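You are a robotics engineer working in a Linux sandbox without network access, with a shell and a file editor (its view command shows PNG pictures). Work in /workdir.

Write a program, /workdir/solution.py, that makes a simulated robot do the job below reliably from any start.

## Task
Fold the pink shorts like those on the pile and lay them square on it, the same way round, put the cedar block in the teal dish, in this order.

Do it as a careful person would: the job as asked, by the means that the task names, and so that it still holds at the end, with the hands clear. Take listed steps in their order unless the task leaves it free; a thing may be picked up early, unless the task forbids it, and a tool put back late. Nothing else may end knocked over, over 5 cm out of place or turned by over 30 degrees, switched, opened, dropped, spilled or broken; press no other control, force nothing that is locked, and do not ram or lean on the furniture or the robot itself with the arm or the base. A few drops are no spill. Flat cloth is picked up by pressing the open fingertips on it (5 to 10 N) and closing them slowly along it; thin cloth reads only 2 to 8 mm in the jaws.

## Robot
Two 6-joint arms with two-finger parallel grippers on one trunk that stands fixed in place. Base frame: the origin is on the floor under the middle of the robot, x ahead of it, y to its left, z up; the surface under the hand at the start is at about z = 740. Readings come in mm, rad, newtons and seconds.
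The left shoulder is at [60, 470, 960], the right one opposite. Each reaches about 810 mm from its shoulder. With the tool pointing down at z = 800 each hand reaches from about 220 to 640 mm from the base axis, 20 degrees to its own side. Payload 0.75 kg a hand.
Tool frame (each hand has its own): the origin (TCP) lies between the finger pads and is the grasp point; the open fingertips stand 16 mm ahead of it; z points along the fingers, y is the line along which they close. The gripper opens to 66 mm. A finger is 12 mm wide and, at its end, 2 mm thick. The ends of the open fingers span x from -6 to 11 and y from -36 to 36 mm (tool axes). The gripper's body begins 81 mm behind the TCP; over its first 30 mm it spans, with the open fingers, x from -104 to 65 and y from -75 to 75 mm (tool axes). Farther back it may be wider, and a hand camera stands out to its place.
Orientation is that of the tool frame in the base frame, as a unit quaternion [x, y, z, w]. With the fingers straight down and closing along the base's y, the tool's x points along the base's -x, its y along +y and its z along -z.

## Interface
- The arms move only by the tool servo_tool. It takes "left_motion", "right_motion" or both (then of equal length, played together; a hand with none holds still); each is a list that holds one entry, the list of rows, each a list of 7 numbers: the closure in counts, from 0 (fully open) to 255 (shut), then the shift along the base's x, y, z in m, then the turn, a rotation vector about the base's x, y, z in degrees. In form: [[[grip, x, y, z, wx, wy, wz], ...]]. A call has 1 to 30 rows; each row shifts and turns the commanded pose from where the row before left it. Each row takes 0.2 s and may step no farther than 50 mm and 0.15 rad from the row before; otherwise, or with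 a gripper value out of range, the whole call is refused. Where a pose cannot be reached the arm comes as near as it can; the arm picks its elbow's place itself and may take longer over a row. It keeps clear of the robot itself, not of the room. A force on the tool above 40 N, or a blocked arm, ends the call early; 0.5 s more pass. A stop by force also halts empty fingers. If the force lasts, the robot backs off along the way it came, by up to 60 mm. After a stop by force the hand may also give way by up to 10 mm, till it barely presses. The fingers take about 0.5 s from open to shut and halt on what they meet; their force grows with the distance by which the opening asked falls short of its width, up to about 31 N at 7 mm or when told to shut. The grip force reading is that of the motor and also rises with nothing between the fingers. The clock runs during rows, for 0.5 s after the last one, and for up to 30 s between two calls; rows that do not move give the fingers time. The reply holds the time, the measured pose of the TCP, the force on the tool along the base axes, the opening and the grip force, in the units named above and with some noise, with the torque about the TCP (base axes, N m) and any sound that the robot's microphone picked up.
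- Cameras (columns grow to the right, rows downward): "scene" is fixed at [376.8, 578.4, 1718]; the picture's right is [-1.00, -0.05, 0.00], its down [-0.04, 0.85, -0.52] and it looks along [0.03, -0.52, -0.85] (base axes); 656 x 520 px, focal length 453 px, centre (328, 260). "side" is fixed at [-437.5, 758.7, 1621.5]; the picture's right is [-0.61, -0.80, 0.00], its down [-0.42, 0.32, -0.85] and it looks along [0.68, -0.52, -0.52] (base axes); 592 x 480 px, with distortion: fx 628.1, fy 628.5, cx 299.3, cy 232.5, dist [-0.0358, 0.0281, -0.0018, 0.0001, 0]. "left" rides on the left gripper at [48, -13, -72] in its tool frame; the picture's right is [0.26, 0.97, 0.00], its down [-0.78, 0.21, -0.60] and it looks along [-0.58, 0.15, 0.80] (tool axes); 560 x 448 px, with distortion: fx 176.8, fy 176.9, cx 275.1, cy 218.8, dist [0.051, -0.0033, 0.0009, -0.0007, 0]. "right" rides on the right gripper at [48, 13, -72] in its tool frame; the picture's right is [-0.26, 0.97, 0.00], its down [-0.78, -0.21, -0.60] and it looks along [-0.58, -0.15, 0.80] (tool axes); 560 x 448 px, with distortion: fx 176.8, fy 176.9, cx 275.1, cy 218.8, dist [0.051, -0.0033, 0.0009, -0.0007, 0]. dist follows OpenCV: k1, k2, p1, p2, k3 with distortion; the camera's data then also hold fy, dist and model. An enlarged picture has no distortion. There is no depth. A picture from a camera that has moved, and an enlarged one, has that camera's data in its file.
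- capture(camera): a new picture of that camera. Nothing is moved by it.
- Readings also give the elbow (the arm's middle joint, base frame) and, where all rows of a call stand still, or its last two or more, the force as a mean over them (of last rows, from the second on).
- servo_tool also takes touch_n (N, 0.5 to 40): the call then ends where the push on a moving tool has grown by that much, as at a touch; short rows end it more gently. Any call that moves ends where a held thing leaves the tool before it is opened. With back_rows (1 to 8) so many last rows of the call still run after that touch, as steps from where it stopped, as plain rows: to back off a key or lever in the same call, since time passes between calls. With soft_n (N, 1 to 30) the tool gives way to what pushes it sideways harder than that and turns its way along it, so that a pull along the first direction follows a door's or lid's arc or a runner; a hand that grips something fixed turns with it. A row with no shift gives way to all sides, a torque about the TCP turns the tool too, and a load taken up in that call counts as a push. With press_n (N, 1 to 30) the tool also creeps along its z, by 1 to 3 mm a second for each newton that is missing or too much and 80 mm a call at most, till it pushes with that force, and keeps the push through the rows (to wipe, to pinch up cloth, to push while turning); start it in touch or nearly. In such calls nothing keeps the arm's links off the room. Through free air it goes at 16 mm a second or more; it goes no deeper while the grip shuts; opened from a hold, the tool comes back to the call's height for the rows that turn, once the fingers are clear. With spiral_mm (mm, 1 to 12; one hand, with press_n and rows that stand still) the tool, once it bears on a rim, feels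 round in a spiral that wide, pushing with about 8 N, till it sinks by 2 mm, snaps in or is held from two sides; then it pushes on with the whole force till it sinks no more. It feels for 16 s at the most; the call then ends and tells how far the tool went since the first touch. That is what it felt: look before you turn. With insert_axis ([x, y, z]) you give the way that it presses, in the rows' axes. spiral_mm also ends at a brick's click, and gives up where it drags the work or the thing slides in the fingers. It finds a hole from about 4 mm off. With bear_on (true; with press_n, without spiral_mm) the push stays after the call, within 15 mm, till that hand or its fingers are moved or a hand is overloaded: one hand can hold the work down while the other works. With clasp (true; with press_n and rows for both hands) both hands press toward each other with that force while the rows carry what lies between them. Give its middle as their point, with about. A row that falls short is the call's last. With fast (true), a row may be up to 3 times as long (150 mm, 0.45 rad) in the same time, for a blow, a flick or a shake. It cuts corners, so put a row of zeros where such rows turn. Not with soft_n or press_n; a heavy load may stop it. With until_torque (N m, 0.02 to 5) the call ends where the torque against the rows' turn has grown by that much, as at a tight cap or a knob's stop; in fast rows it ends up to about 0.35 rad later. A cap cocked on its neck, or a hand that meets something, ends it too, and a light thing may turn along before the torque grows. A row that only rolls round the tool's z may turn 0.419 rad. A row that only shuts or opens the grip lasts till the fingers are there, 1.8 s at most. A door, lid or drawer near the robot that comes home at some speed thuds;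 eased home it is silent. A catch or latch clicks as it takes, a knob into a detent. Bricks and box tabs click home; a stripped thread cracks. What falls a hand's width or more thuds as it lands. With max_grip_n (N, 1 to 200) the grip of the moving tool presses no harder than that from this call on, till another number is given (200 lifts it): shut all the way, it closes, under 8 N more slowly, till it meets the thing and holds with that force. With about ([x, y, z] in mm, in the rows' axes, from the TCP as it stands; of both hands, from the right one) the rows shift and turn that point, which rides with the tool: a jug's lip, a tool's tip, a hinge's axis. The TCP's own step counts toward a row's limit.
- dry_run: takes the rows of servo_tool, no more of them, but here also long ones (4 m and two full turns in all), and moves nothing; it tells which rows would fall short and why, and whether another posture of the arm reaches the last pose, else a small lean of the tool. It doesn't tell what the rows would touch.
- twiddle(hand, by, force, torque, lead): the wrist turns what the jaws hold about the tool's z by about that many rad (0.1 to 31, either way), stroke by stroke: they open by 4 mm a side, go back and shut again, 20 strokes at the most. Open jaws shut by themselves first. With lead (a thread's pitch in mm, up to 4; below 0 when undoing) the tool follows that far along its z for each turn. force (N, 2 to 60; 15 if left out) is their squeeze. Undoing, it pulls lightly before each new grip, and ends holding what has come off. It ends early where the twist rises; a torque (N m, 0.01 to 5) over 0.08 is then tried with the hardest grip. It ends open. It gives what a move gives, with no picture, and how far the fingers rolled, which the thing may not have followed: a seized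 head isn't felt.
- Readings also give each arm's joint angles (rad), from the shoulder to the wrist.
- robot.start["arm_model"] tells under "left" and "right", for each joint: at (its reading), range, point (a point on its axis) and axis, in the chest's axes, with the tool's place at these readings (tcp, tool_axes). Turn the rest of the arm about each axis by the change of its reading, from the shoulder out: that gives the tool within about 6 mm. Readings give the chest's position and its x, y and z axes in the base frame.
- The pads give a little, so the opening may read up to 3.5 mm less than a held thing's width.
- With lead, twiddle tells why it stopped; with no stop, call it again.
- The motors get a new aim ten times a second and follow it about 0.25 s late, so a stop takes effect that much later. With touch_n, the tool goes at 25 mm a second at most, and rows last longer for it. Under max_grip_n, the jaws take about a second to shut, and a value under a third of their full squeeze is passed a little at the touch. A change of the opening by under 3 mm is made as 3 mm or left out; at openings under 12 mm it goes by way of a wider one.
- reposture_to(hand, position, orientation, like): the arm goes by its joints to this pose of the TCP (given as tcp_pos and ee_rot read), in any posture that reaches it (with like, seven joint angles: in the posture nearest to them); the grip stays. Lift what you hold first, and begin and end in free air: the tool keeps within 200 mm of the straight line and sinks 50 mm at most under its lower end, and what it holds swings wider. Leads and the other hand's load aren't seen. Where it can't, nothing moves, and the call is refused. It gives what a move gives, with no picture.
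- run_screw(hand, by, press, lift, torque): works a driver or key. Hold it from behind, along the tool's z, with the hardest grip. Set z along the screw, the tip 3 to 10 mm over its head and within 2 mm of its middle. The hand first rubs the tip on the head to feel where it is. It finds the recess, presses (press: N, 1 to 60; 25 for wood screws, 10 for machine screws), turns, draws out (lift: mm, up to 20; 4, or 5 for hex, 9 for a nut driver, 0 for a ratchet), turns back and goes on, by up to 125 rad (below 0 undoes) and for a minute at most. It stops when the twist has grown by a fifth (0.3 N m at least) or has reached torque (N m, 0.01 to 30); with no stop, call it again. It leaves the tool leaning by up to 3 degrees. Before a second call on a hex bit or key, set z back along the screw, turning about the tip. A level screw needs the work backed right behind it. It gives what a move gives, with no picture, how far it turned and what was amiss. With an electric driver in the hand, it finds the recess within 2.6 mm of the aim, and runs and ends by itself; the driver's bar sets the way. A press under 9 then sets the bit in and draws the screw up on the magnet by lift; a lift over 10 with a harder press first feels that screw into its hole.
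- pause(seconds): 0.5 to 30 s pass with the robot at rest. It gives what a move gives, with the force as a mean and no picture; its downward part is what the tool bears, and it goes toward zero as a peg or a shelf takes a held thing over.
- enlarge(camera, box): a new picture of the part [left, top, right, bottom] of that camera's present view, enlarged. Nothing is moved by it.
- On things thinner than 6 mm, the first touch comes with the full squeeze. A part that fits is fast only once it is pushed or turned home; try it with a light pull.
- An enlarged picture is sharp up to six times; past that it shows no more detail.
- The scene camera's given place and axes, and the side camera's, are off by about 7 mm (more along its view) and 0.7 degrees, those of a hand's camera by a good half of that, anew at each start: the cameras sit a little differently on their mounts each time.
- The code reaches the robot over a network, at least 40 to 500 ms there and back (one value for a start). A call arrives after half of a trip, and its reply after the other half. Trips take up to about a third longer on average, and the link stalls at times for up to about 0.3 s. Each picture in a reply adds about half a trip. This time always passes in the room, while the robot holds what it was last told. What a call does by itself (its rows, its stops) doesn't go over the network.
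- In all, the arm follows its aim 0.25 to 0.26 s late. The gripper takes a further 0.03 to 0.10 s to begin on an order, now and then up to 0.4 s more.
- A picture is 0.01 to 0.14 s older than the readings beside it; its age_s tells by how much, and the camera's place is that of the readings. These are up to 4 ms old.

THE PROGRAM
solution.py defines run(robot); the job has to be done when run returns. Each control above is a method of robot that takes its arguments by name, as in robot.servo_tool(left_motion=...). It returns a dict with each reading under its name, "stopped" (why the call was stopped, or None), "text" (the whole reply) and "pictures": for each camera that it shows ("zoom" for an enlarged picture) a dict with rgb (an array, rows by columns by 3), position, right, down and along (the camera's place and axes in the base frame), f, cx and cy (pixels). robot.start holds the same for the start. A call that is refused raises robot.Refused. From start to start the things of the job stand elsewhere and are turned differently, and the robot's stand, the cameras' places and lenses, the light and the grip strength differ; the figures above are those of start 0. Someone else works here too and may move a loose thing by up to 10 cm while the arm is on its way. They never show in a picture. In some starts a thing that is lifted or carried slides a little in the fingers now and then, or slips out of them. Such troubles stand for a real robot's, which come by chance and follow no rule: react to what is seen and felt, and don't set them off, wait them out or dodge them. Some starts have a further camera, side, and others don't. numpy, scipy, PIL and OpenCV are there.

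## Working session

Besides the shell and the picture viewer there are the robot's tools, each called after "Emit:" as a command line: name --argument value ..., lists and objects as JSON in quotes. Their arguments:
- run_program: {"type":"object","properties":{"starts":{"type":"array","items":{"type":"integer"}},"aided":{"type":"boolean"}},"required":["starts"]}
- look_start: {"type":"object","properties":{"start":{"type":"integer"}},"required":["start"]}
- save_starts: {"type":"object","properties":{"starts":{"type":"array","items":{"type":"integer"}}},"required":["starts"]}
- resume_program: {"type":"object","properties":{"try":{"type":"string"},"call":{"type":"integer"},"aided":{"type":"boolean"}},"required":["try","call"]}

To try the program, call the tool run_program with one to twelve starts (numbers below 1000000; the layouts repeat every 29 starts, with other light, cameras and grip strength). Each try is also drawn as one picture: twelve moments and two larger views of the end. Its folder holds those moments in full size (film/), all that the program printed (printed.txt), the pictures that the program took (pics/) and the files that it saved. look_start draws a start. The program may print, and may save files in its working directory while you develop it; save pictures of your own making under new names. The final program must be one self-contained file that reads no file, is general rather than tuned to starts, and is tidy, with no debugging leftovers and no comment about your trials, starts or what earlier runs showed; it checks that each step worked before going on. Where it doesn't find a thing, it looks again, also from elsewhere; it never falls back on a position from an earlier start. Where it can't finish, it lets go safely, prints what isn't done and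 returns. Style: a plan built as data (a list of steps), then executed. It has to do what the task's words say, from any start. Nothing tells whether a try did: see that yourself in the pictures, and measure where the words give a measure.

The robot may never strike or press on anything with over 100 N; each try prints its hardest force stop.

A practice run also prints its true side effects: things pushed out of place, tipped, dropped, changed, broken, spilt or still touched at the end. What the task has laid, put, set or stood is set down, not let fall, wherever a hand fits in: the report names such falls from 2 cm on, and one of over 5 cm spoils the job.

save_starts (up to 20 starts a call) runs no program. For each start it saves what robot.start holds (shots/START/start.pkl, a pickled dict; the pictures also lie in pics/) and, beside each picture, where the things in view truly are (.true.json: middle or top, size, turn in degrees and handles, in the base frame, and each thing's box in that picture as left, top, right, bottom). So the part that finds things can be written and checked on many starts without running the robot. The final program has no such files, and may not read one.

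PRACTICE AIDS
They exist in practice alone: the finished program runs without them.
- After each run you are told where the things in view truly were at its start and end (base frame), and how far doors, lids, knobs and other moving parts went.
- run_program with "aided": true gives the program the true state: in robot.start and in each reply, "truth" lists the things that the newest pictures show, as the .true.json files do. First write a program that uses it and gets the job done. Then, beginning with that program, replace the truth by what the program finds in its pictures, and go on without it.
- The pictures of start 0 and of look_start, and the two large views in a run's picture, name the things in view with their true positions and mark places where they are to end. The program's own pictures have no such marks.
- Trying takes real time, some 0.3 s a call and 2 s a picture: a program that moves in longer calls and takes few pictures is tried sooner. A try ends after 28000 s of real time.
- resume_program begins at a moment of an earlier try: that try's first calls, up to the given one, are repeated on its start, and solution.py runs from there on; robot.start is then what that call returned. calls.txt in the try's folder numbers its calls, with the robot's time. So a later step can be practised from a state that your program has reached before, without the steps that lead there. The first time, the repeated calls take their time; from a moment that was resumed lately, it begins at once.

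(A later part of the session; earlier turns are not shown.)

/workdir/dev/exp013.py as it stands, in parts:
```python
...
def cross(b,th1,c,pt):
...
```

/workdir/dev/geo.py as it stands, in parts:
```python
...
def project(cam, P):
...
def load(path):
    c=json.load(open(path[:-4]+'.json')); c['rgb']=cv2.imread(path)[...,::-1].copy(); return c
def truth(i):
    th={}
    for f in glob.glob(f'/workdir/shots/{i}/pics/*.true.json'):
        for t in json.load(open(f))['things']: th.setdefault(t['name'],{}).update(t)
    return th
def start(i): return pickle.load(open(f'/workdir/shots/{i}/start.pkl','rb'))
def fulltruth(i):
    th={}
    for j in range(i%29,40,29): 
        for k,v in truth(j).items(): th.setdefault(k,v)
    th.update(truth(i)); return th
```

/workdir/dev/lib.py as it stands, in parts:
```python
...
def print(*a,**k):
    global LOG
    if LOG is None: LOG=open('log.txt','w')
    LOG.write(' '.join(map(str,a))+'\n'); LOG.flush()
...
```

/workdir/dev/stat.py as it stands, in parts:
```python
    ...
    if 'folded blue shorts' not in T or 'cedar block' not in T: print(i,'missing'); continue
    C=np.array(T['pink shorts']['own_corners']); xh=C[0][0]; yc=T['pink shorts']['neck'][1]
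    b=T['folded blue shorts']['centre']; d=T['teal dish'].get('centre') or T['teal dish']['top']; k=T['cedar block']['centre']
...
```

```bash
cd /workdir; for r in 006 007 008 012; do echo == $r; grep -E "^(shut|lift|lay|test|carry|drag)[0-9]* " runs/${r}_start10/log.txt | sed -E 's/ (c|cmd)=\[[^]]*\]//; s/ (W|wall)=[0-9]*//; s/ dR=[0-9.]*//' | cut -c1-110; done; cat runs/013_start10/printed.txt; python3 - <<'E'
import pickle
s=pickle.load(open('/workdir/shots/10/start.pkl','rb')); print([k for k in s]); print(s['text'][-600:])
E
```

```text
== 006
shut l t=7.1 p=[332, 54, 760] F=[3, -3, 0] w=66.0 g=0.2  
shut r t=7.1 p=[328, -178, 759] F=[3, 2, 4] w=65.7 g=0.0  
shut r t=23.9 p=[649, -52, 761] F=[-8, -6, 10] w=2.7 g=27.5  
shut l t=23.9 p=[311, -62, 759] F=[5, -8, 10] w=7.8 g=10.5  
lift r t=26.2 p=[620, -61, 828] F=[6, 5, 0] w=2.4 g=28.6 stopped in row 5 (left hand): the held thing left the
lift l t=26.2 p=[275, -61, 843] F=[-4, 8, -2] w=0.0 g=21.8 stopped in row 5 (left hand): the held thing left t
lay r t=30.3 p=[600, -58, 905] F=[-11, -10, 0] w=2.4 g=27.9  
lay l t=30.3 p=[250, -64, 908] F=[0, 0, 3] w=0.0 g=21.6  
lay r t=32.7 p=[606, 37, 778] F=[1, -1, 4] w=2.4 g=27.8  
lay l t=32.7 p=[247, 41, 766] F=[5, -13, -6] w=0.0 g=22.3  
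shut l t=34.7 p=[246, 42, 766] F=[0, 0, 0] w=66.0 g=0.2  
shut r t=34.7 p=[598, 45, 778] F=[1, 2, 4] w=66.0 g=0.1  
== 007
shut l t=17.1 p=[298, -65, 760] F=[-4, 8, 9] w=5.1 g=4.1  
shut r t=25.7 p=[600, -55, 758] F=[-5, -5, 9] w=2.1 g=27.8  
lift r t=28.9 p=[595, -148, 1055] F=[4, 4, -6] w=2.1 g=27.7  
lift l t=28.9 p=[263, 35, 1067] F=[2, -3, -5] w=4.8 g=2.9  
lay r t=35.7 p=[613, -270, 770] F=[-20, -6, 4] w=2.1 g=27.9  
lay l t=35.7 p=[543, 106, 767] F=[-16, 11, 4] w=3.3 g=28.3  
shut l t=37.6 p=[543, 105, 767] F=[1, -2, 0] w=40.5 g=0.0  
shut r t=37.6 p=[616, -274, 768] F=[8, 4, 2] w=40.2 g=0.1  
shut l t=48.4 p=[515, -20, 835] F=[6, -10, -1] w=0.0 g=19.6  
shut r t=48.4 p=[319, -109, 836] F=[-1, 0, -2] w=0.0 g=20.2  
lift2 r t=51.6 p=[321, -84, 1076] F=[-6, -11, -6] w=0.0 g=19.8  
lift2 l t=51.6 p=[530, -56, 1054] F=[2, -3, -5] w=0.0 g=19.6  
lay2 r t=59.3 p=[305, -418, 810] F=[7, 2, -5] w=0.0 g=20.1  
lay2 l t=59.3 p=[265, -209, 809] F=[-1, 9, 3] w=0.0 g=20.2  
shut l t=60.8 p=[265, -209, 810] F=[-2, 7, 1] w=39.9 g=0.0  
shut r t=60.8 p=[305, -419, 809] F=[6, 0, -3] w=39.9 g=0.0  
== 008
shut l t=18.0 p=[230, -50, 765] F=[-2, 11, 7] w=0.0 g=21.7  
shut r t=18.0 p=[617, -49, 760] F=[0, 4, 9] w=4.2 g=8.4  
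lift l t=22.1 p=[226, -243, 1045] F=[-3, 16, -1] w=0.0 g=21.8  
lift r t=22.1 p=[610, -292, 1040] F=[9, 4, -4] w=3.9 g=7.4  
lay l t=25.9 p=[221, -30, 770] F=[0, -2, 4] w=0.0 g=22.3  
lay r t=25.9 p=[600, -98, 766] F=[-10, -10, 8] w=4.5 g=8.5  
shut l t=27.5 p=[221, -29, 769] F=[1, -3, 0] w=36.0 g=0.1  
shut r t=27.5 p=[598, -97, 762] F=[-11, -12, 6] w=35.4 g=0.0  
shut l t=39.8 p=[392, -98, 761] F=[4, -6, -2] w=40.5 g=0.1 stopped in row 2 (left hand): the force on the tool
shut r t=39.8 p=[369, -291, 758] F=[1, 0, 2] w=22.5 g=0.7 stopped in row 2 (left hand): the force on the tool 
shut l t=45.4 p=[389, -98, 761] F=[1, -1, 1] w=0.0 g=19.0  
shut r t=45.4 p=[370, -291, 758] F=[2, 1, 2] w=3.6 g=7.8  
lift2 l t=49.6 p=[525, -69, 1061] F=[-13, 14, -3] w=0.0 g=18.5  
lift2 r t=49.6 p=[606, -247, 1056] F=[-15, -6, -7] w=3.3 g=7.7  
lay2 l t=52.1 p=[392, -132, 932] F=[-11, 18, -2] w=0.0 g=18.9  
lay2 r t=52.1 p=[478, -304, 922] F=[13, 5, -1] w=3.3 g=7.3  
lay2 l t=54.5 p=[252, -193, 807] F=[-4, 21, 2] w=0.0 g=18.9  
lay2 r t=54.5 p=[337, -370, 806] F=[7, 2, -7] w=3.3 g=7.3  
shut l t=56.3 p=[253, -193, 806] F=[3, -13, -1] w=39.9 g=0.1  
shut r t=56.3 p=[337, -371, 806] F=[7, 3, -5] w=40.5 g=0.1  
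shut r t=72.5 p=[573, -306, 761] F=[-10, -1, 4] w=8.1 g=15.1  
drag r t=78.3 p=[439, -575, 802] F=[12, -1, -5] w=8.1 g=13.8  
shut r t=85.6 p=[440, -581, 792] F=[4, 0, 4] w=66.0 g=0.0  
== 012
shut r t=21.0 p=[238, -54, 760] F=[1, 1, 14] w=7.5 g=9.4  
shut l t=21.0 p=[576, 24, 757] F=[-1, 0, 6] w=4.2 g=27.5  
lift l t=22.7 p=[577, 31, 788] F=[12, -16, -9] w=3.9 g=27.8  
lift r t=22.7 p=[243, -65, 806] F=[1, -1, -6] w=3.6 g=28.1  
lift l t=25.9 p=[588, -10, 1000] F=[-8, 9, 0] w=3.9 g=28.1  
lift r t=25.9 p=[272, -123, 1084] F=[10, 14, 3] w=3.6 g=28.1  
lay l t=29.3 p=[604, 142, 835] F=[0, -1, 2] w=3.9 g=28.0  left hand out of reach, approached as far as the arm
lay r t=29.3 p=[264, 93, 842] F=[-2, -4, 2] w=3.6 g=27.3  left hand out of reach, approached as far as the arm
shut l t=30.7 p=[604, 144, 834] F=[0, 0, 3] w=36.0 g=0.0  
shut r t=30.7 p=[264, 95, 842] F=[-2, -3, 3] w=35.7 g=0.1  
shut l t=56.8 p=[395, 110, 763] F=[-5, 4, 14] w=11.4 g=26.1  
shut r t=56.8 p=[407, -102, 826] F=[4, 4, 1] w=0.0 g=21.9  
['stopped', 'text', 't', 'left_tcp_pos', 'left_ee_rot', 'left_contact_force', 'left_torque', 'left_grip_width', 'left_grasp_force', 'left_joint angles', 'left_elbow', 'right_tcp_pos', 'right_ee_rot', 'right_contact_force', 'right_torque', 'right_grip_width', 'right_grasp_force', 'right_joint angles', 'right_elbow', 'chest position', 'chest axes', 'pictures', 'arm_model']
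t_force: [0.6, -0.8, 0.3]
left_torque: [-0.04, -0.02, -0.01]
left_grip_width: 66.0
left_grasp_force: 0.0
left_joint angles: [0.923, 0.37, 0.0, 1.168, 0.0, 1.62, 0.92]
left_elbow: [159.0, 339.1, 1218.0]
right_tcp_pos: [449.5, -325.1, 994.1]
right_ee_rot: [-0.002, 1.0, -0.003, -0.007]
right_contact_force: [-0.4, 0.8, 0.4]
right_torque: [0.0, 0.01, 0.0]
right_grip_width: 66.0
right_grasp_force: 0.1
right_joint angles: [0.356, 0.215, 0.0, 1.511, 0.0, 1.429, 0.353]
right_elbow: [175.0, -426.9, 1239.8]
chest position: [-0.0, 0.0, 959.9]
chest axes: [[1.0, 0.0, 0.0], [0.0, 1.0, 0.0], [0.0, 0.0, 1.0]]
```

```bash
cd /workdir; cat > dev/t1.py <<'E'
import sys; sys.path.insert(0,'/workdir/dev')
from geo import *
ims=[]
for i,c in((26,'scene'),(7,'scene'),(13,'right')):
    s=start(i); T=truth(i); cam=s['pictures'][c]; b=T['folded blue shorts']; t=np.radians(b['yaw']+90); u=np.array([np.cos(t),np.sin(t),0]); v=np.array([-u[1],u[0],0])
    U,V=np.meshgrid(np.arange(190,-190,-.75),np.arange(200,-200,-.75),indexing='ij')
    P=np.array(b['centre'])+[0,0,8]+U[...,None]*u+V[...,None]*v; uv=np.nan_to_num(project(cam,P),nan=-9).astype(np.float32)
    im=cv2.remap(cam['rgb'],uv[...,0],uv[...,1],cv2.INTER_CUBIC)
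    cv2.rectangle(im,(int(41.5/.75),int(51/.75)),(int(358.5/.75),int(329/.75)),(0,255,0),1); ims.append(im)
cv2.imwrite('dev/v.png',np.hstack(ims)[...,::-1])
E
python3 dev/t1.py
```

```text
(no output)
```

View /workdir/dev/v.png

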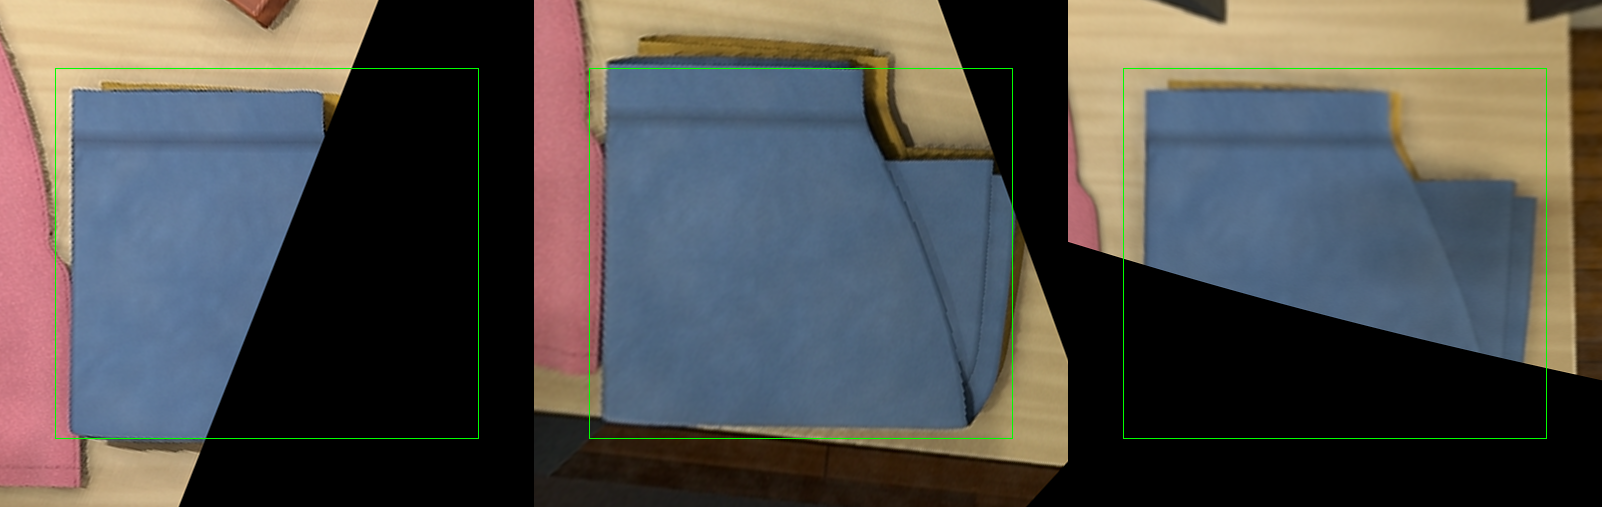

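```bash
cd /workdir; cat > dev/vis.py <<'E'
from dataclasses import dataclass

import cv2
import numpy as np
from scipy.ndimage import map_coordinates
from scipy.optimize import least_squares
from scipy.spatial.transform import Rotation as Rot

TABLE = 740.0
UP = np.array([0.0, 0.0, 1.0])


def turn(degrees, axis=UP):
    return Rot.from_rotvec(np.radians(degrees) * np.asarray(axis))


def heading(vector):
    return float(np.degrees(np.arctan2(vector[1], vector[0])))


def at_height(point, z):
    return np.array([point[0], point[1], z], float)


@dataclass
class Frame:
    """A place on the table with its own axes: u leads away from the robot, v to the left."""
    x: float
    y: float
    yaw: float

    @property
    def u(self):
        return turn(self.yaw).apply([1.0, 0.0, 0.0])

    @property
    def v(self):
        return turn(self.yaw).apply([0.0, 1.0, 0.0])

    def at(self, u, v, z=TABLE):
        return np.array([self.x, self.y, z]) + np.multiply.outer(u, self.u) + np.multiply.outer(v, self.v)

    def local(self, point):
        return (np.asarray(point)[..., :2] - [self.x, self.y]) @ np.array([self.u[:2], self.v[:2]]).T


# ---------------------------------------------------------------- pictures

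# Hues are (log red/green, log blue/green), taken against that of the bare table.
WOOD_HUE = np.array([0.13, -0.27])
HUES = {"table": (0.0, 0.0), "pink": (0.35, 0.35), "blue": (-0.32, 0.47), "teal": (-0.62, 0.26),
        "cedar": (0.37, 0.0), "yellow": (0.12, -0.6), "robot": (-0.12, 0.25)}
LABEL = {name: index for index, name in enumerate(HUES)}


class Picture:
    """A picture with every pixel sorted by hue, and the camera that took it.

    A camera's error is a rotation vector in degrees and a shift in mm, both in its own axes.
    """

    def __init__(self, camera, data, error):
        self.camera = camera
        self.place = np.array(data["position"], float)
        self.axes = np.array([data["right"], data["down"], data["along"]], float).T
        self.focus = np.array([data["f"], data.get("fy", data["f"])])
        self.centre = np.array([data["cx"], data["cy"]])
        self.lens = data.get("dist", [0.0] * 5)
        self.error = np.array(error, float)
        self.labels = self.sort_pixels(data["rgb"])

    def pixels(self, points, error=None):
        error = self.error if error is None else error
        local = ((points - self.place) @ self.axes - error[3:]) @ Rot.from_rotvec(error[:3], degrees=True).as_matrix()
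        x, y = np.moveaxis(local[..., :2] / np.maximum(local[..., 2:], 1.0), -1, 0)
        k1, k2, p1, p2, k3 = self.lens
        r2 = np.minimum(x * x + y * y, 5.0)
        gain = 1 + r2 * (k1 + r2 * (k2 + r2 * k3))
        bent = [x * gain + 2 * p1 * x * y + p2 * (r2 + 2 * x * x), y * gain + p1 * (r2 + 2 * y * y) + 2 * p2 * x * y]
        return np.stack(bent, -1) * self.focus + self.centre

    @staticmethod
    def sample(image, pixels, outside):
        return map_coordinates(image, [pixels[..., 1], pixels[..., 0]], order=0, cval=outside)

    def labels_at(self, pixels):
        return self.sample(self.labels, pixels, LABEL["robot"])

    def sort_pixels(self, rgb):
        red, green, blue = np.moveaxis(np.log(cv2.GaussianBlur(rgb.astype(np.float32), (0, 0), 0.8) + 8), -1, 0)
        hue = np.stack([red - green, blue - green], -1)
        x, y = np.mgrid[200:800:8, -560:560:8]
        top = self.pixels(np.stack([x, y, np.full_like(x, TABLE)], -1).reshape(-1, 3))
        seen = np.stack([self.sample(plane, top, np.nan) for plane in (hue[..., 0], hue[..., 1], green)], -1)
        wood = np.append(WOOD_HUE, np.log(170.0))
        for _ in range(3):
            like = (np.linalg.norm(seen[:, :2] - wood[:2], axis=1) < 0.15) & (seen[:, 2] > wood[2] - 0.6)
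            if like.sum() > 50:
                wood = np.median(seen[like], axis=0)
        apart = np.linalg.norm(hue[..., None, :] - wood[:2] - np.array(list(HUES.values())), axis=-1)
        labels = apart.argmin(-1).astype(np.uint8)
        labels[np.maximum(red, green) < wood[2] - 1.35] = LABEL["robot"]
        return labels

    def true_place(self, point):
        """Where a point that rides with the camera truly is, given where the readings put it."""
        local = Rot.from_rotvec(self.error[:3], degrees=True).apply((point - self.place) @ self.axes)
        return self.place + self.axes @ (local + self.error[3:])


# ---------------------------------------------------------------- finding things

def border(corners, step=5.0):
    """Points along a clockwise run of corners, with their outward normals."""
    points, normals = [], []
    for a, b in zip(corners[:-1], corners[1:]):
        count = max(1, int(np.linalg.norm(b - a) / step))
        along = (b - a) / np.linalg.norm(b - a)
        points += [a + (b - a) * (i + 0.5) / count for i in range(count)]
        normals += [(-along[1], along[0])] * count
    return np.array(points), np.array(normals)


@dataclass
class Shape:
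    """An outline in a thing's own frame. It may bend by a few further parameters."""
    colour: str
    corners: np.ndarray
    top: float
    thickness: float
    yaws: range
    bends: tuple = ()

    def __post_init__(self):
        self.corners = np.array(self.corners, float)
        self.points, self.normals = border(np.vstack([self.corners, self.corners[:1]]))

    def edges(self, pose, eye):
        """The points and normals of the silhouette as seen from eye; pose is x, y, yaw and the bends."""
        frame, points = Frame(*pose[:3]), self.points
        for amount, bend in zip(pose[3:], self.bends):
            points = points + amount * bend(self.points)
        points = frame.at(points[:, 0], points[:, 1], self.top)
        normals = np.outer(self.normals[:, 0], frame.u) + np.outer(self.normals[:, 1], frame.v)
        facing = np.clip(((eye - points) * normals).sum(1) / 20, 0, 1)
        return points - np.outer(facing * self.thickness, UP), normals


def rough_pose(shape, pictures, near=None):
    """The best match of the filled outline with the table seen from above, and its share of a full match."""
    size = np.abs(shape.corners).max()
    cell = 5.0 if size > 100 else 2.5
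    x, y = np.mgrid[50:900:cell, -850:700:cell]
    points = np.stack([x, y, np.full_like(x, shape.top)], -1)
    votes, views = np.zeros_like(x), np.zeros_like(x)
    for picture in pictures:
        labels = picture.labels_at(picture.pixels(points))
        views += labels != LABEL["robot"]
        votes += labels == LABEL[shape.colour]
    evidence = ((2 * votes - views) / np.maximum(views, 1)).astype(np.float32)
    allowed = np.hypot(x - near[0], y - near[1]) < near[2] if near else x > 0
    half = int(np.linalg.norm(shape.corners, axis=1).max() / cell) + 6
    best = (-1.0, None)
    for yaw in shape.yaws:
        corners = Frame(0, 0, yaw).at(*shape.corners.T)[:, 1::-1] / cell + half
        inside = cv2.fillPoly(np.zeros((2 * half + 1,) * 2, np.float32), [corners.round().astype(np.int32)], 1)
        kernel = 2 * inside - cv2.dilate(inside, np.ones((9, 9)))
        match = cv2.filter2D(evidence, -1, kernel / np.abs(kernel).sum(), borderType=cv2.BORDER_CONSTANT)
        index = np.unravel_index(np.where(allowed, match, -1).argmax(), match.shape)
        if match[index] > best[0]:
            best = (match[index], [x[index], y[index], yaw] + [0.0] * len(shape.bends))
    return np.array(best[1]), best[0]


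def edge_hits(picture, shape, pose, window):
    """For each point of the outline, the nearest pixel on its normal where the thing's colour ends."""
    points, normals = shape.edges(pose, picture.place)
    origin = picture.pixels(points)
    along = picture.pixels(points + np.cross(normals, UP)) - origin
    out = along[:, ::-1] * [1, -1]
    out /= np.linalg.norm(out, axis=1, keepdims=True) + 1e-9
    outward = ((picture.pixels(points + normals) - origin) * out).sum(1)
    out *= np.sign(outward)[:, None]
    steps = np.arange(-70, 70, 0.5)
    labels = picture.labels_at(origin[:, None] + steps[:, None] * out[:, None])
    own, hidden = labels == LABEL[shape.colour], labels == LABEL["robot"]
    ends = own[:, :-12] & own[:, 4:-8] & ~own[:, 5:-7] & ~own[:, 12:] & ~hidden[:, 12:]
    offsets = steps[4:-8] + 0.25
    away = np.where(ends, np.abs(offsets), np.inf)
    found = away.min(1) < np.maximum(window * np.abs(outward), 2.0)
    return found, (origin + offsets[away.argmin(1)][:, None] * out)[found], out[found], np.abs(outward)[found]


def fit_outline(shape, pose, pictures, doubts, windows=(45, 30, 18, 10, 7)):
    """Fit the pose and each camera's error to the edges. Returns the pose and the share of the outline that was met."""
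    size, expected = len(pose), [picture.error.copy() for picture in pictures]
    spread = np.concatenate([np.repeat(doubt, 3) for doubt in doubts])
    state = np.concatenate([pose, np.zeros(len(spread))])
    loose = np.array([200.0, 200.0, 45.0] + [20.0] * len(shape.bends))
    for window in windows:
        hits = [edge_hits(picture, shape, state[:size], window) for picture in pictures]

        def misses(guess):
            parts = [(guess[:size] - pose) / loose, guess[size:] / spread]
            for i, (picture, (found, pixels, out, scale)) in enumerate(zip(pictures, hits)):
                points = shape.edges(guess[:size], picture.place)[0][found]
                error = expected[i] + guess[size + 6 * i:size + 6 * i + 6]
                miss = ((picture.pixels(points, error) - pixels) * out).sum(1) / np.hypot(1.0, scale * window / 5)
                parts.append(0.4 * np.sign(miss) * np.sqrt(np.log1p(miss * miss)))
            return np.concatenate(parts)

        state = least_squares(misses, state, x_scale=np.concatenate([np.ones(size), spread]), max_nfev=12).x
        for i, picture in enumerate(pictures):
            picture.error = expected[i] + state[size + 6 * i:size + 6 * i + 6]
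    return state[:size], np.any([hit[0] for hit in hits], axis=0).mean()


# The outer edge of the left half of the shorts, from the hem to the middle of the waistband, which is the origin.
HALF = np.array([(0, 36), (0, 317), (172, 301), (192, 286), (220, 285), (262, 277), (325, 258), (398, 224),
                 (441, 199), (480, 197), (480, 0)], float) - [480, 0]
CROTCH = np.array([(160, -20), (176, -16), (187, -9), (192, 0), (187, 9), (176, 16), (160, 20)], float) - [480, 0]
SHORTS = Shape("pink", np.vstack([HALF, HALF[-2::-1] * [1, -1], CROTCH]), TABLE + 5, 2, range(-30, 31, 3))
E
cat > dev/t2.py <<'E'
import sys,time; sys.path.insert(0,'/workdir/dev')
from vis import *
import geo
COL=np.array([(200,180,140),(255,90,160),(60,90,255),(0,220,200),(150,40,0),(255,255,0),(40,40,40)],np.uint8)
ims=[]
for i in map(int,sys.argv[1:]):
    s=geo.start(i); T=geo.fulltruth(i); t0=time.time()
    P=[Picture(n,d,np.zeros(6)) for n,d in s['pictures'].items()]
    pose,q=rough_pose(SHORTS,[p for p in P])
    po,share=fit_outline(SHORTS,pose,P,[(3,5) if p.camera in('left','right') else (.5,5) for p in P])
    S=T['pink shorts']['neck']
    print(i,round(q,2),(pose-[S[0],S[1],0]).round(),(po-[S[0],S[1],0]).round(1),round(share,2),*[p.camera[:2]+str(p.error.round(1).tolist()).replace(' ','') for p in P if p.camera in('left','scene')],round(time.time()-t0,1))
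    if len(ims)<12: ims+=[cv2.resize(COL[p.labels],(400,320),interpolation=cv2.INTER_NEAREST) for p in P]
cv2.imwrite('dev/v.png',np.vstack([np.hstack(ims[i:i+4]) for i in(0,4,8)])[...,::-1])
E
python3 dev/t2.py 0 7 13 1 2 3 4 5 6 8 9 10 11 12 14 15
```

```text
0 0.78 [-13.   0.   0.] [-0.9  3.3 -0.1] 0.92 sc[-0.4,-0.5,-0.1,-2.3,2.0,8.6] le[-0.8,-1.1,0.1,3.7,1.8,-4.1] 2.8
7 0.83 [7. 0. 0.] [ 3.2 -0.5 -0.1] 1.0 sc[0.3,0.0,0.3,-0.5,2.8,5.8] le[2.0,-2.4,-2.0,0.3,5.3,-4.0] 2.2
13 0.78 [-3.  0.  0.] [-8.5 -4.  -0. ] 0.99 sc[0.5,0.4,0.1,1.5,1.0,-2.9] le[2.5,-1.1,-0.8,3.6,1.8,1.3] 3.0
1 0.82 [ 2. 10.  0.] [-4.3 -2.7 -0.2] 1.0 sc[0.7,0.5,0.0,1.7,-2.9,0.3] le[3.0,-0.7,-1.9,4.0,6.0,-7.7] 2.1
2 0.79 [-8.  0.  0.] [-5.7 -1.9  0.2] 0.96 sc[-0.2,-0.8,0.1,-3.8,0.3,2.1] le[-0.1,-0.5,3.9,3.2,2.3,-1.2] 3.8
3 0.8 [-3.  5.  0.] [-9.6  4.1 -0. ] 1.0 sc[0.6,0.2,-0.0,0.8,2.7,-5.4] le[-1.0,2.7,-4.3,0.3,0.7,-2.6] 3.3
4 0.92 [ 7. -5.  0.] [-4.  -5.5 -0.2] 1.0 sc[0.2,-0.6,-0.0,-1.5,2.3,1.9] le[0.4,-0.4,1.7,0.2,2.3,1.2] 2.6
5 0.76 [-23. -10.   0.] [-12.8   8.5   0.4] 0.93 sc[-0.1,0.8,-0.1,3.5,-2.1,-7.2] le[-0.5,1.2,0.3,5.2,1.0,-1.4] 3.0
6 0.84 [-3. 10.  0.] [-7.4 10.9  0.3] 1.0 sc[-0.1,0.2,-0.1,-1.3,1.2,-7.8] le[-1.8,4.8,-0.5,3.0,1.7,5.3] 2.8
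8 0.81 [-8.  5.  0.] [-2.8  1.3  0.2] 1.0 sc[-0.3,0.1,0.5,2.4,2.8,-2.2] le[0.9,0.2,-3.9,-2.3,-0.6,-4.0] 3.3
9 0.86 [-3. 10.  0.] [-7.6 -1.8 -0.1] 0.96 sc[0.5,0.3,0.1,0.6,-1.9,3.3] le[3.8,-0.0,-2.5,2.7,4.3,-8.1] 2.4
10 0.86 [2. 5. 0.] [-7.   1.9  0. ] 1.0 sc[0.3,0.3,0.2,0.6,-0.7,-7.7] le[-1.8,-0.6,-1.4,-0.1,-3.5,1.4] 3.0
11 0.75 [2. 5. 0.] [-3.2  5.8  0.2] 0.96 sc[0.1,-0.4,0.0,-1.8,-0.4,-6.2] le[0.8,0.2,-1.5,2.7,4.0,-4.4] 2.7
12 0.87 [-13.  -5.   0.] [-1.2 -5.  -0.2] 1.0 sc[0.1,0.3,0.1,2.3,1.5,1.8] le[-1.8,-1.0,0.6,-2.0,0.7,3.6] 2.6
14 0.81 [2. 0. 0.] [-0.9 -1.  -0.2] 1.0 sc[0.2,-0.2,0.3,1.3,-0.8,2.8] le[-0.3,-0.1,0.2,-0.5,3.0,-9.2] 2.2
15 0.74 [  2. -10.   0.] [-3.2 -0.4  0.1] 0.96 sc[0.6,-0.5,0.2,0.1,3.0,-6.4] le[1.9,2.2,0.4,4.2,0.0,1.7] 2.4
```

View /workdir/dev/v.png

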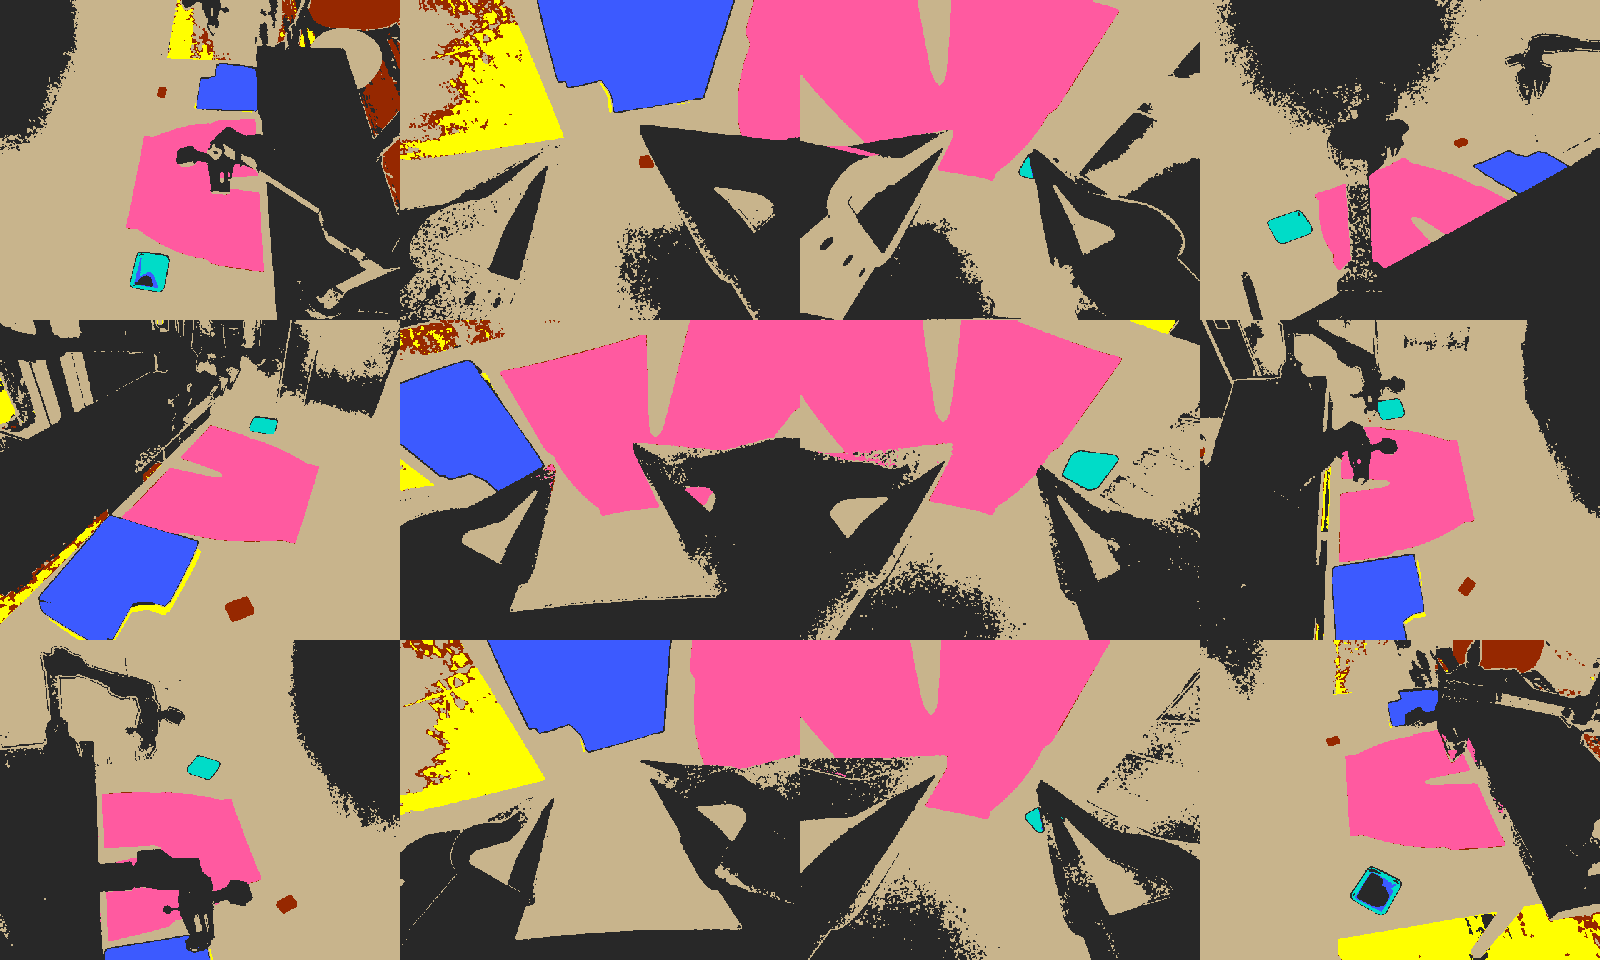

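```bash
cd /workdir; python3 - <<'E'
import re
s=open('dev/vis.py').read()
s=s.replace('''        labels[np.maximum(red, green) < wood[2] - 1.35] = LABEL["robot"]
''','''        dim = np.isin(labels, (LABEL["table"], LABEL["yellow"])) & (green < wood[2] - 0.62)
        labels[dim | (np.max([red, green, blue], axis=0) < wood[2] - 1.35)] = LABEL["robot"]
''')
open('dev/vis.py','w').write(s)
E
cat > dev/t3.py <<'E'
import sys,time,pickle; sys.path.insert(0,'/workdir/dev')
from vis import *
import geo
U,V=np.meshgrid(np.arange(170,-170,-.5),np.arange(190,-190,-.5),indexing='ij'); acc={}; out={}
for i in range(40):
    s=geo.start(i); T=geo.fulltruth(i)
    P=[Picture(n,d,np.zeros(6)) for n,d in s['pictures'].items()]
    pose,q=rough_pose(SHORTS,P)
    po,share=fit_outline(SHORTS,pose,P,[(3,5) if p.camera in('left','right') else (.5,5) for p in P])
    S=T['pink shorts']['neck']; out[i]=(po,{p.camera:p.error for p in P})
    if 'folded blue shorts' not in T: continue
    b=T['folded blue shorts']; l=Frame(S[0],S[1],0).local(b['centre']); c=Frame(*po).at(*l); F=Frame(c[0],c[1],b['yaw']+90+po[2])
    for p in P:
        if p.camera=='left': continue
        eye=F.local(p.place); k='above' if p.camera=='right' and abs(eye[1])<130 else ('fromleft' if eye[1]>0 else 'fromright') if p.camera=='scene' else None
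        if not k: continue
        L=p.labels_at(p.pixels(F.at(U,V,770))); a=acc.setdefault(k,[0,0]); a[0]=a[0]+(L==2); a[1]=a[1]+(L!=6)
pickle.dump(out,open('dev/cal40.pkl','wb'))
ims=[]
for k,(a,n) in acc.items():
    im=cv2.cvtColor((255*a/np.maximum(n,1)).astype(np.uint8),cv2.COLOR_GRAY2BGR); m=((a/np.maximum(n,1))>.5).astype(np.uint8)
    c=max(cv2.findContours(m,cv2.RETR_EXTERNAL,cv2.CHAIN_APPROX_NONE)[0],key=len); c=cv2.approxPolyDP(c,5,True)[:,0]
    print(k,n.max(),[(170-r/2,190-q/2) for q,r in c.tolist()])
    cv2.rectangle(im,(63,62),(697,618),(0,255,0),1); cv2.putText(im,k,(10,20),0,.7,(0,255,255),1); ims.append(cv2.resize(im,None,fx=.6,fy=.6,interpolation=cv2.INTER_AREA))
cv2.imwrite('dev/v.png',np.hstack(ims))
E
python3 dev/t3.py
```

```text
fromleft 12 [(132.5, 169.5), (124.5, 172.5), (114.0, 170.5), (112.5, 174.5), (95.0, 168.5), (92.5, 172.0), (92.5, 167.5), (80.0, 171.5), (78.0, 168.0), (63.5, 171.5), (57.5, 169.0), (54.5, 172.0), (30.5, 170.5), (29.5, 167.5), (27.5, 171.0), (15.5, 167.0), (-1.0, 170.0), (-15.0, 165.0), (-17.0, 168.5), (-29.0, 164.5), (-31.5, 168.0), (-42.5, 164.0), (-46.5, 167.0), (-74.0, 159.0), (-111.0, 159.5), (-113.0, 155.0), (-119.5, 157.5), (-129.5, 151.0), (-133.5, 119.5), (-135.5, 10.5), (-132.5, -60.5), (-135.0, -95.5), (-131.0, -116.5), (-126.5, -112.5), (-107.0, -113.0), (-89.0, -120.5), (-73.5, -120.0), (-39.0, -126.5), (-37.5, -123.0), (-37.0, -126.0), (-3.0, -131.5), (7.0, -129.0), (8.5, -132.0), (45.5, -134.0), (53.5, -128.0), (64.0, -112.0), (64.5, -59.0), (70.0, -45.0), (103.5, -27.0), (128.0, -28.5), (135.0, -11.5), (139.0, 19.0), (139.5, 158.5)]
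above 6 [(135.0, 151.0), (-20.0, 155.5), (-64.0, 14.0), (-101.5, -125.0), (-67.0, -130.0), (-67.0, -133.0), (47.0, -144.5), (52.0, -131.0), (61.5, -125.5), (63.0, -56.5), (86.5, -38.5), (125.5, -36.0), (130.5, -30.5)]
fromright 23 [(134.0, 151.0), (-115.0, 155.5), (-128.5, 151.5), (-132.5, 142.0), (-135.5, 94.5), (-136.5, -108.0), (-132.5, -120.5), (-123.0, -130.0), (-88.0, -144.0), (18.5, -155.5), (48.0, -151.5), (54.0, -137.5), (61.5, -138.5), (65.5, -59.0), (86.0, -47.5), (119.0, -42.5), (132.5, -35.0), (138.0, 119.0)]
```

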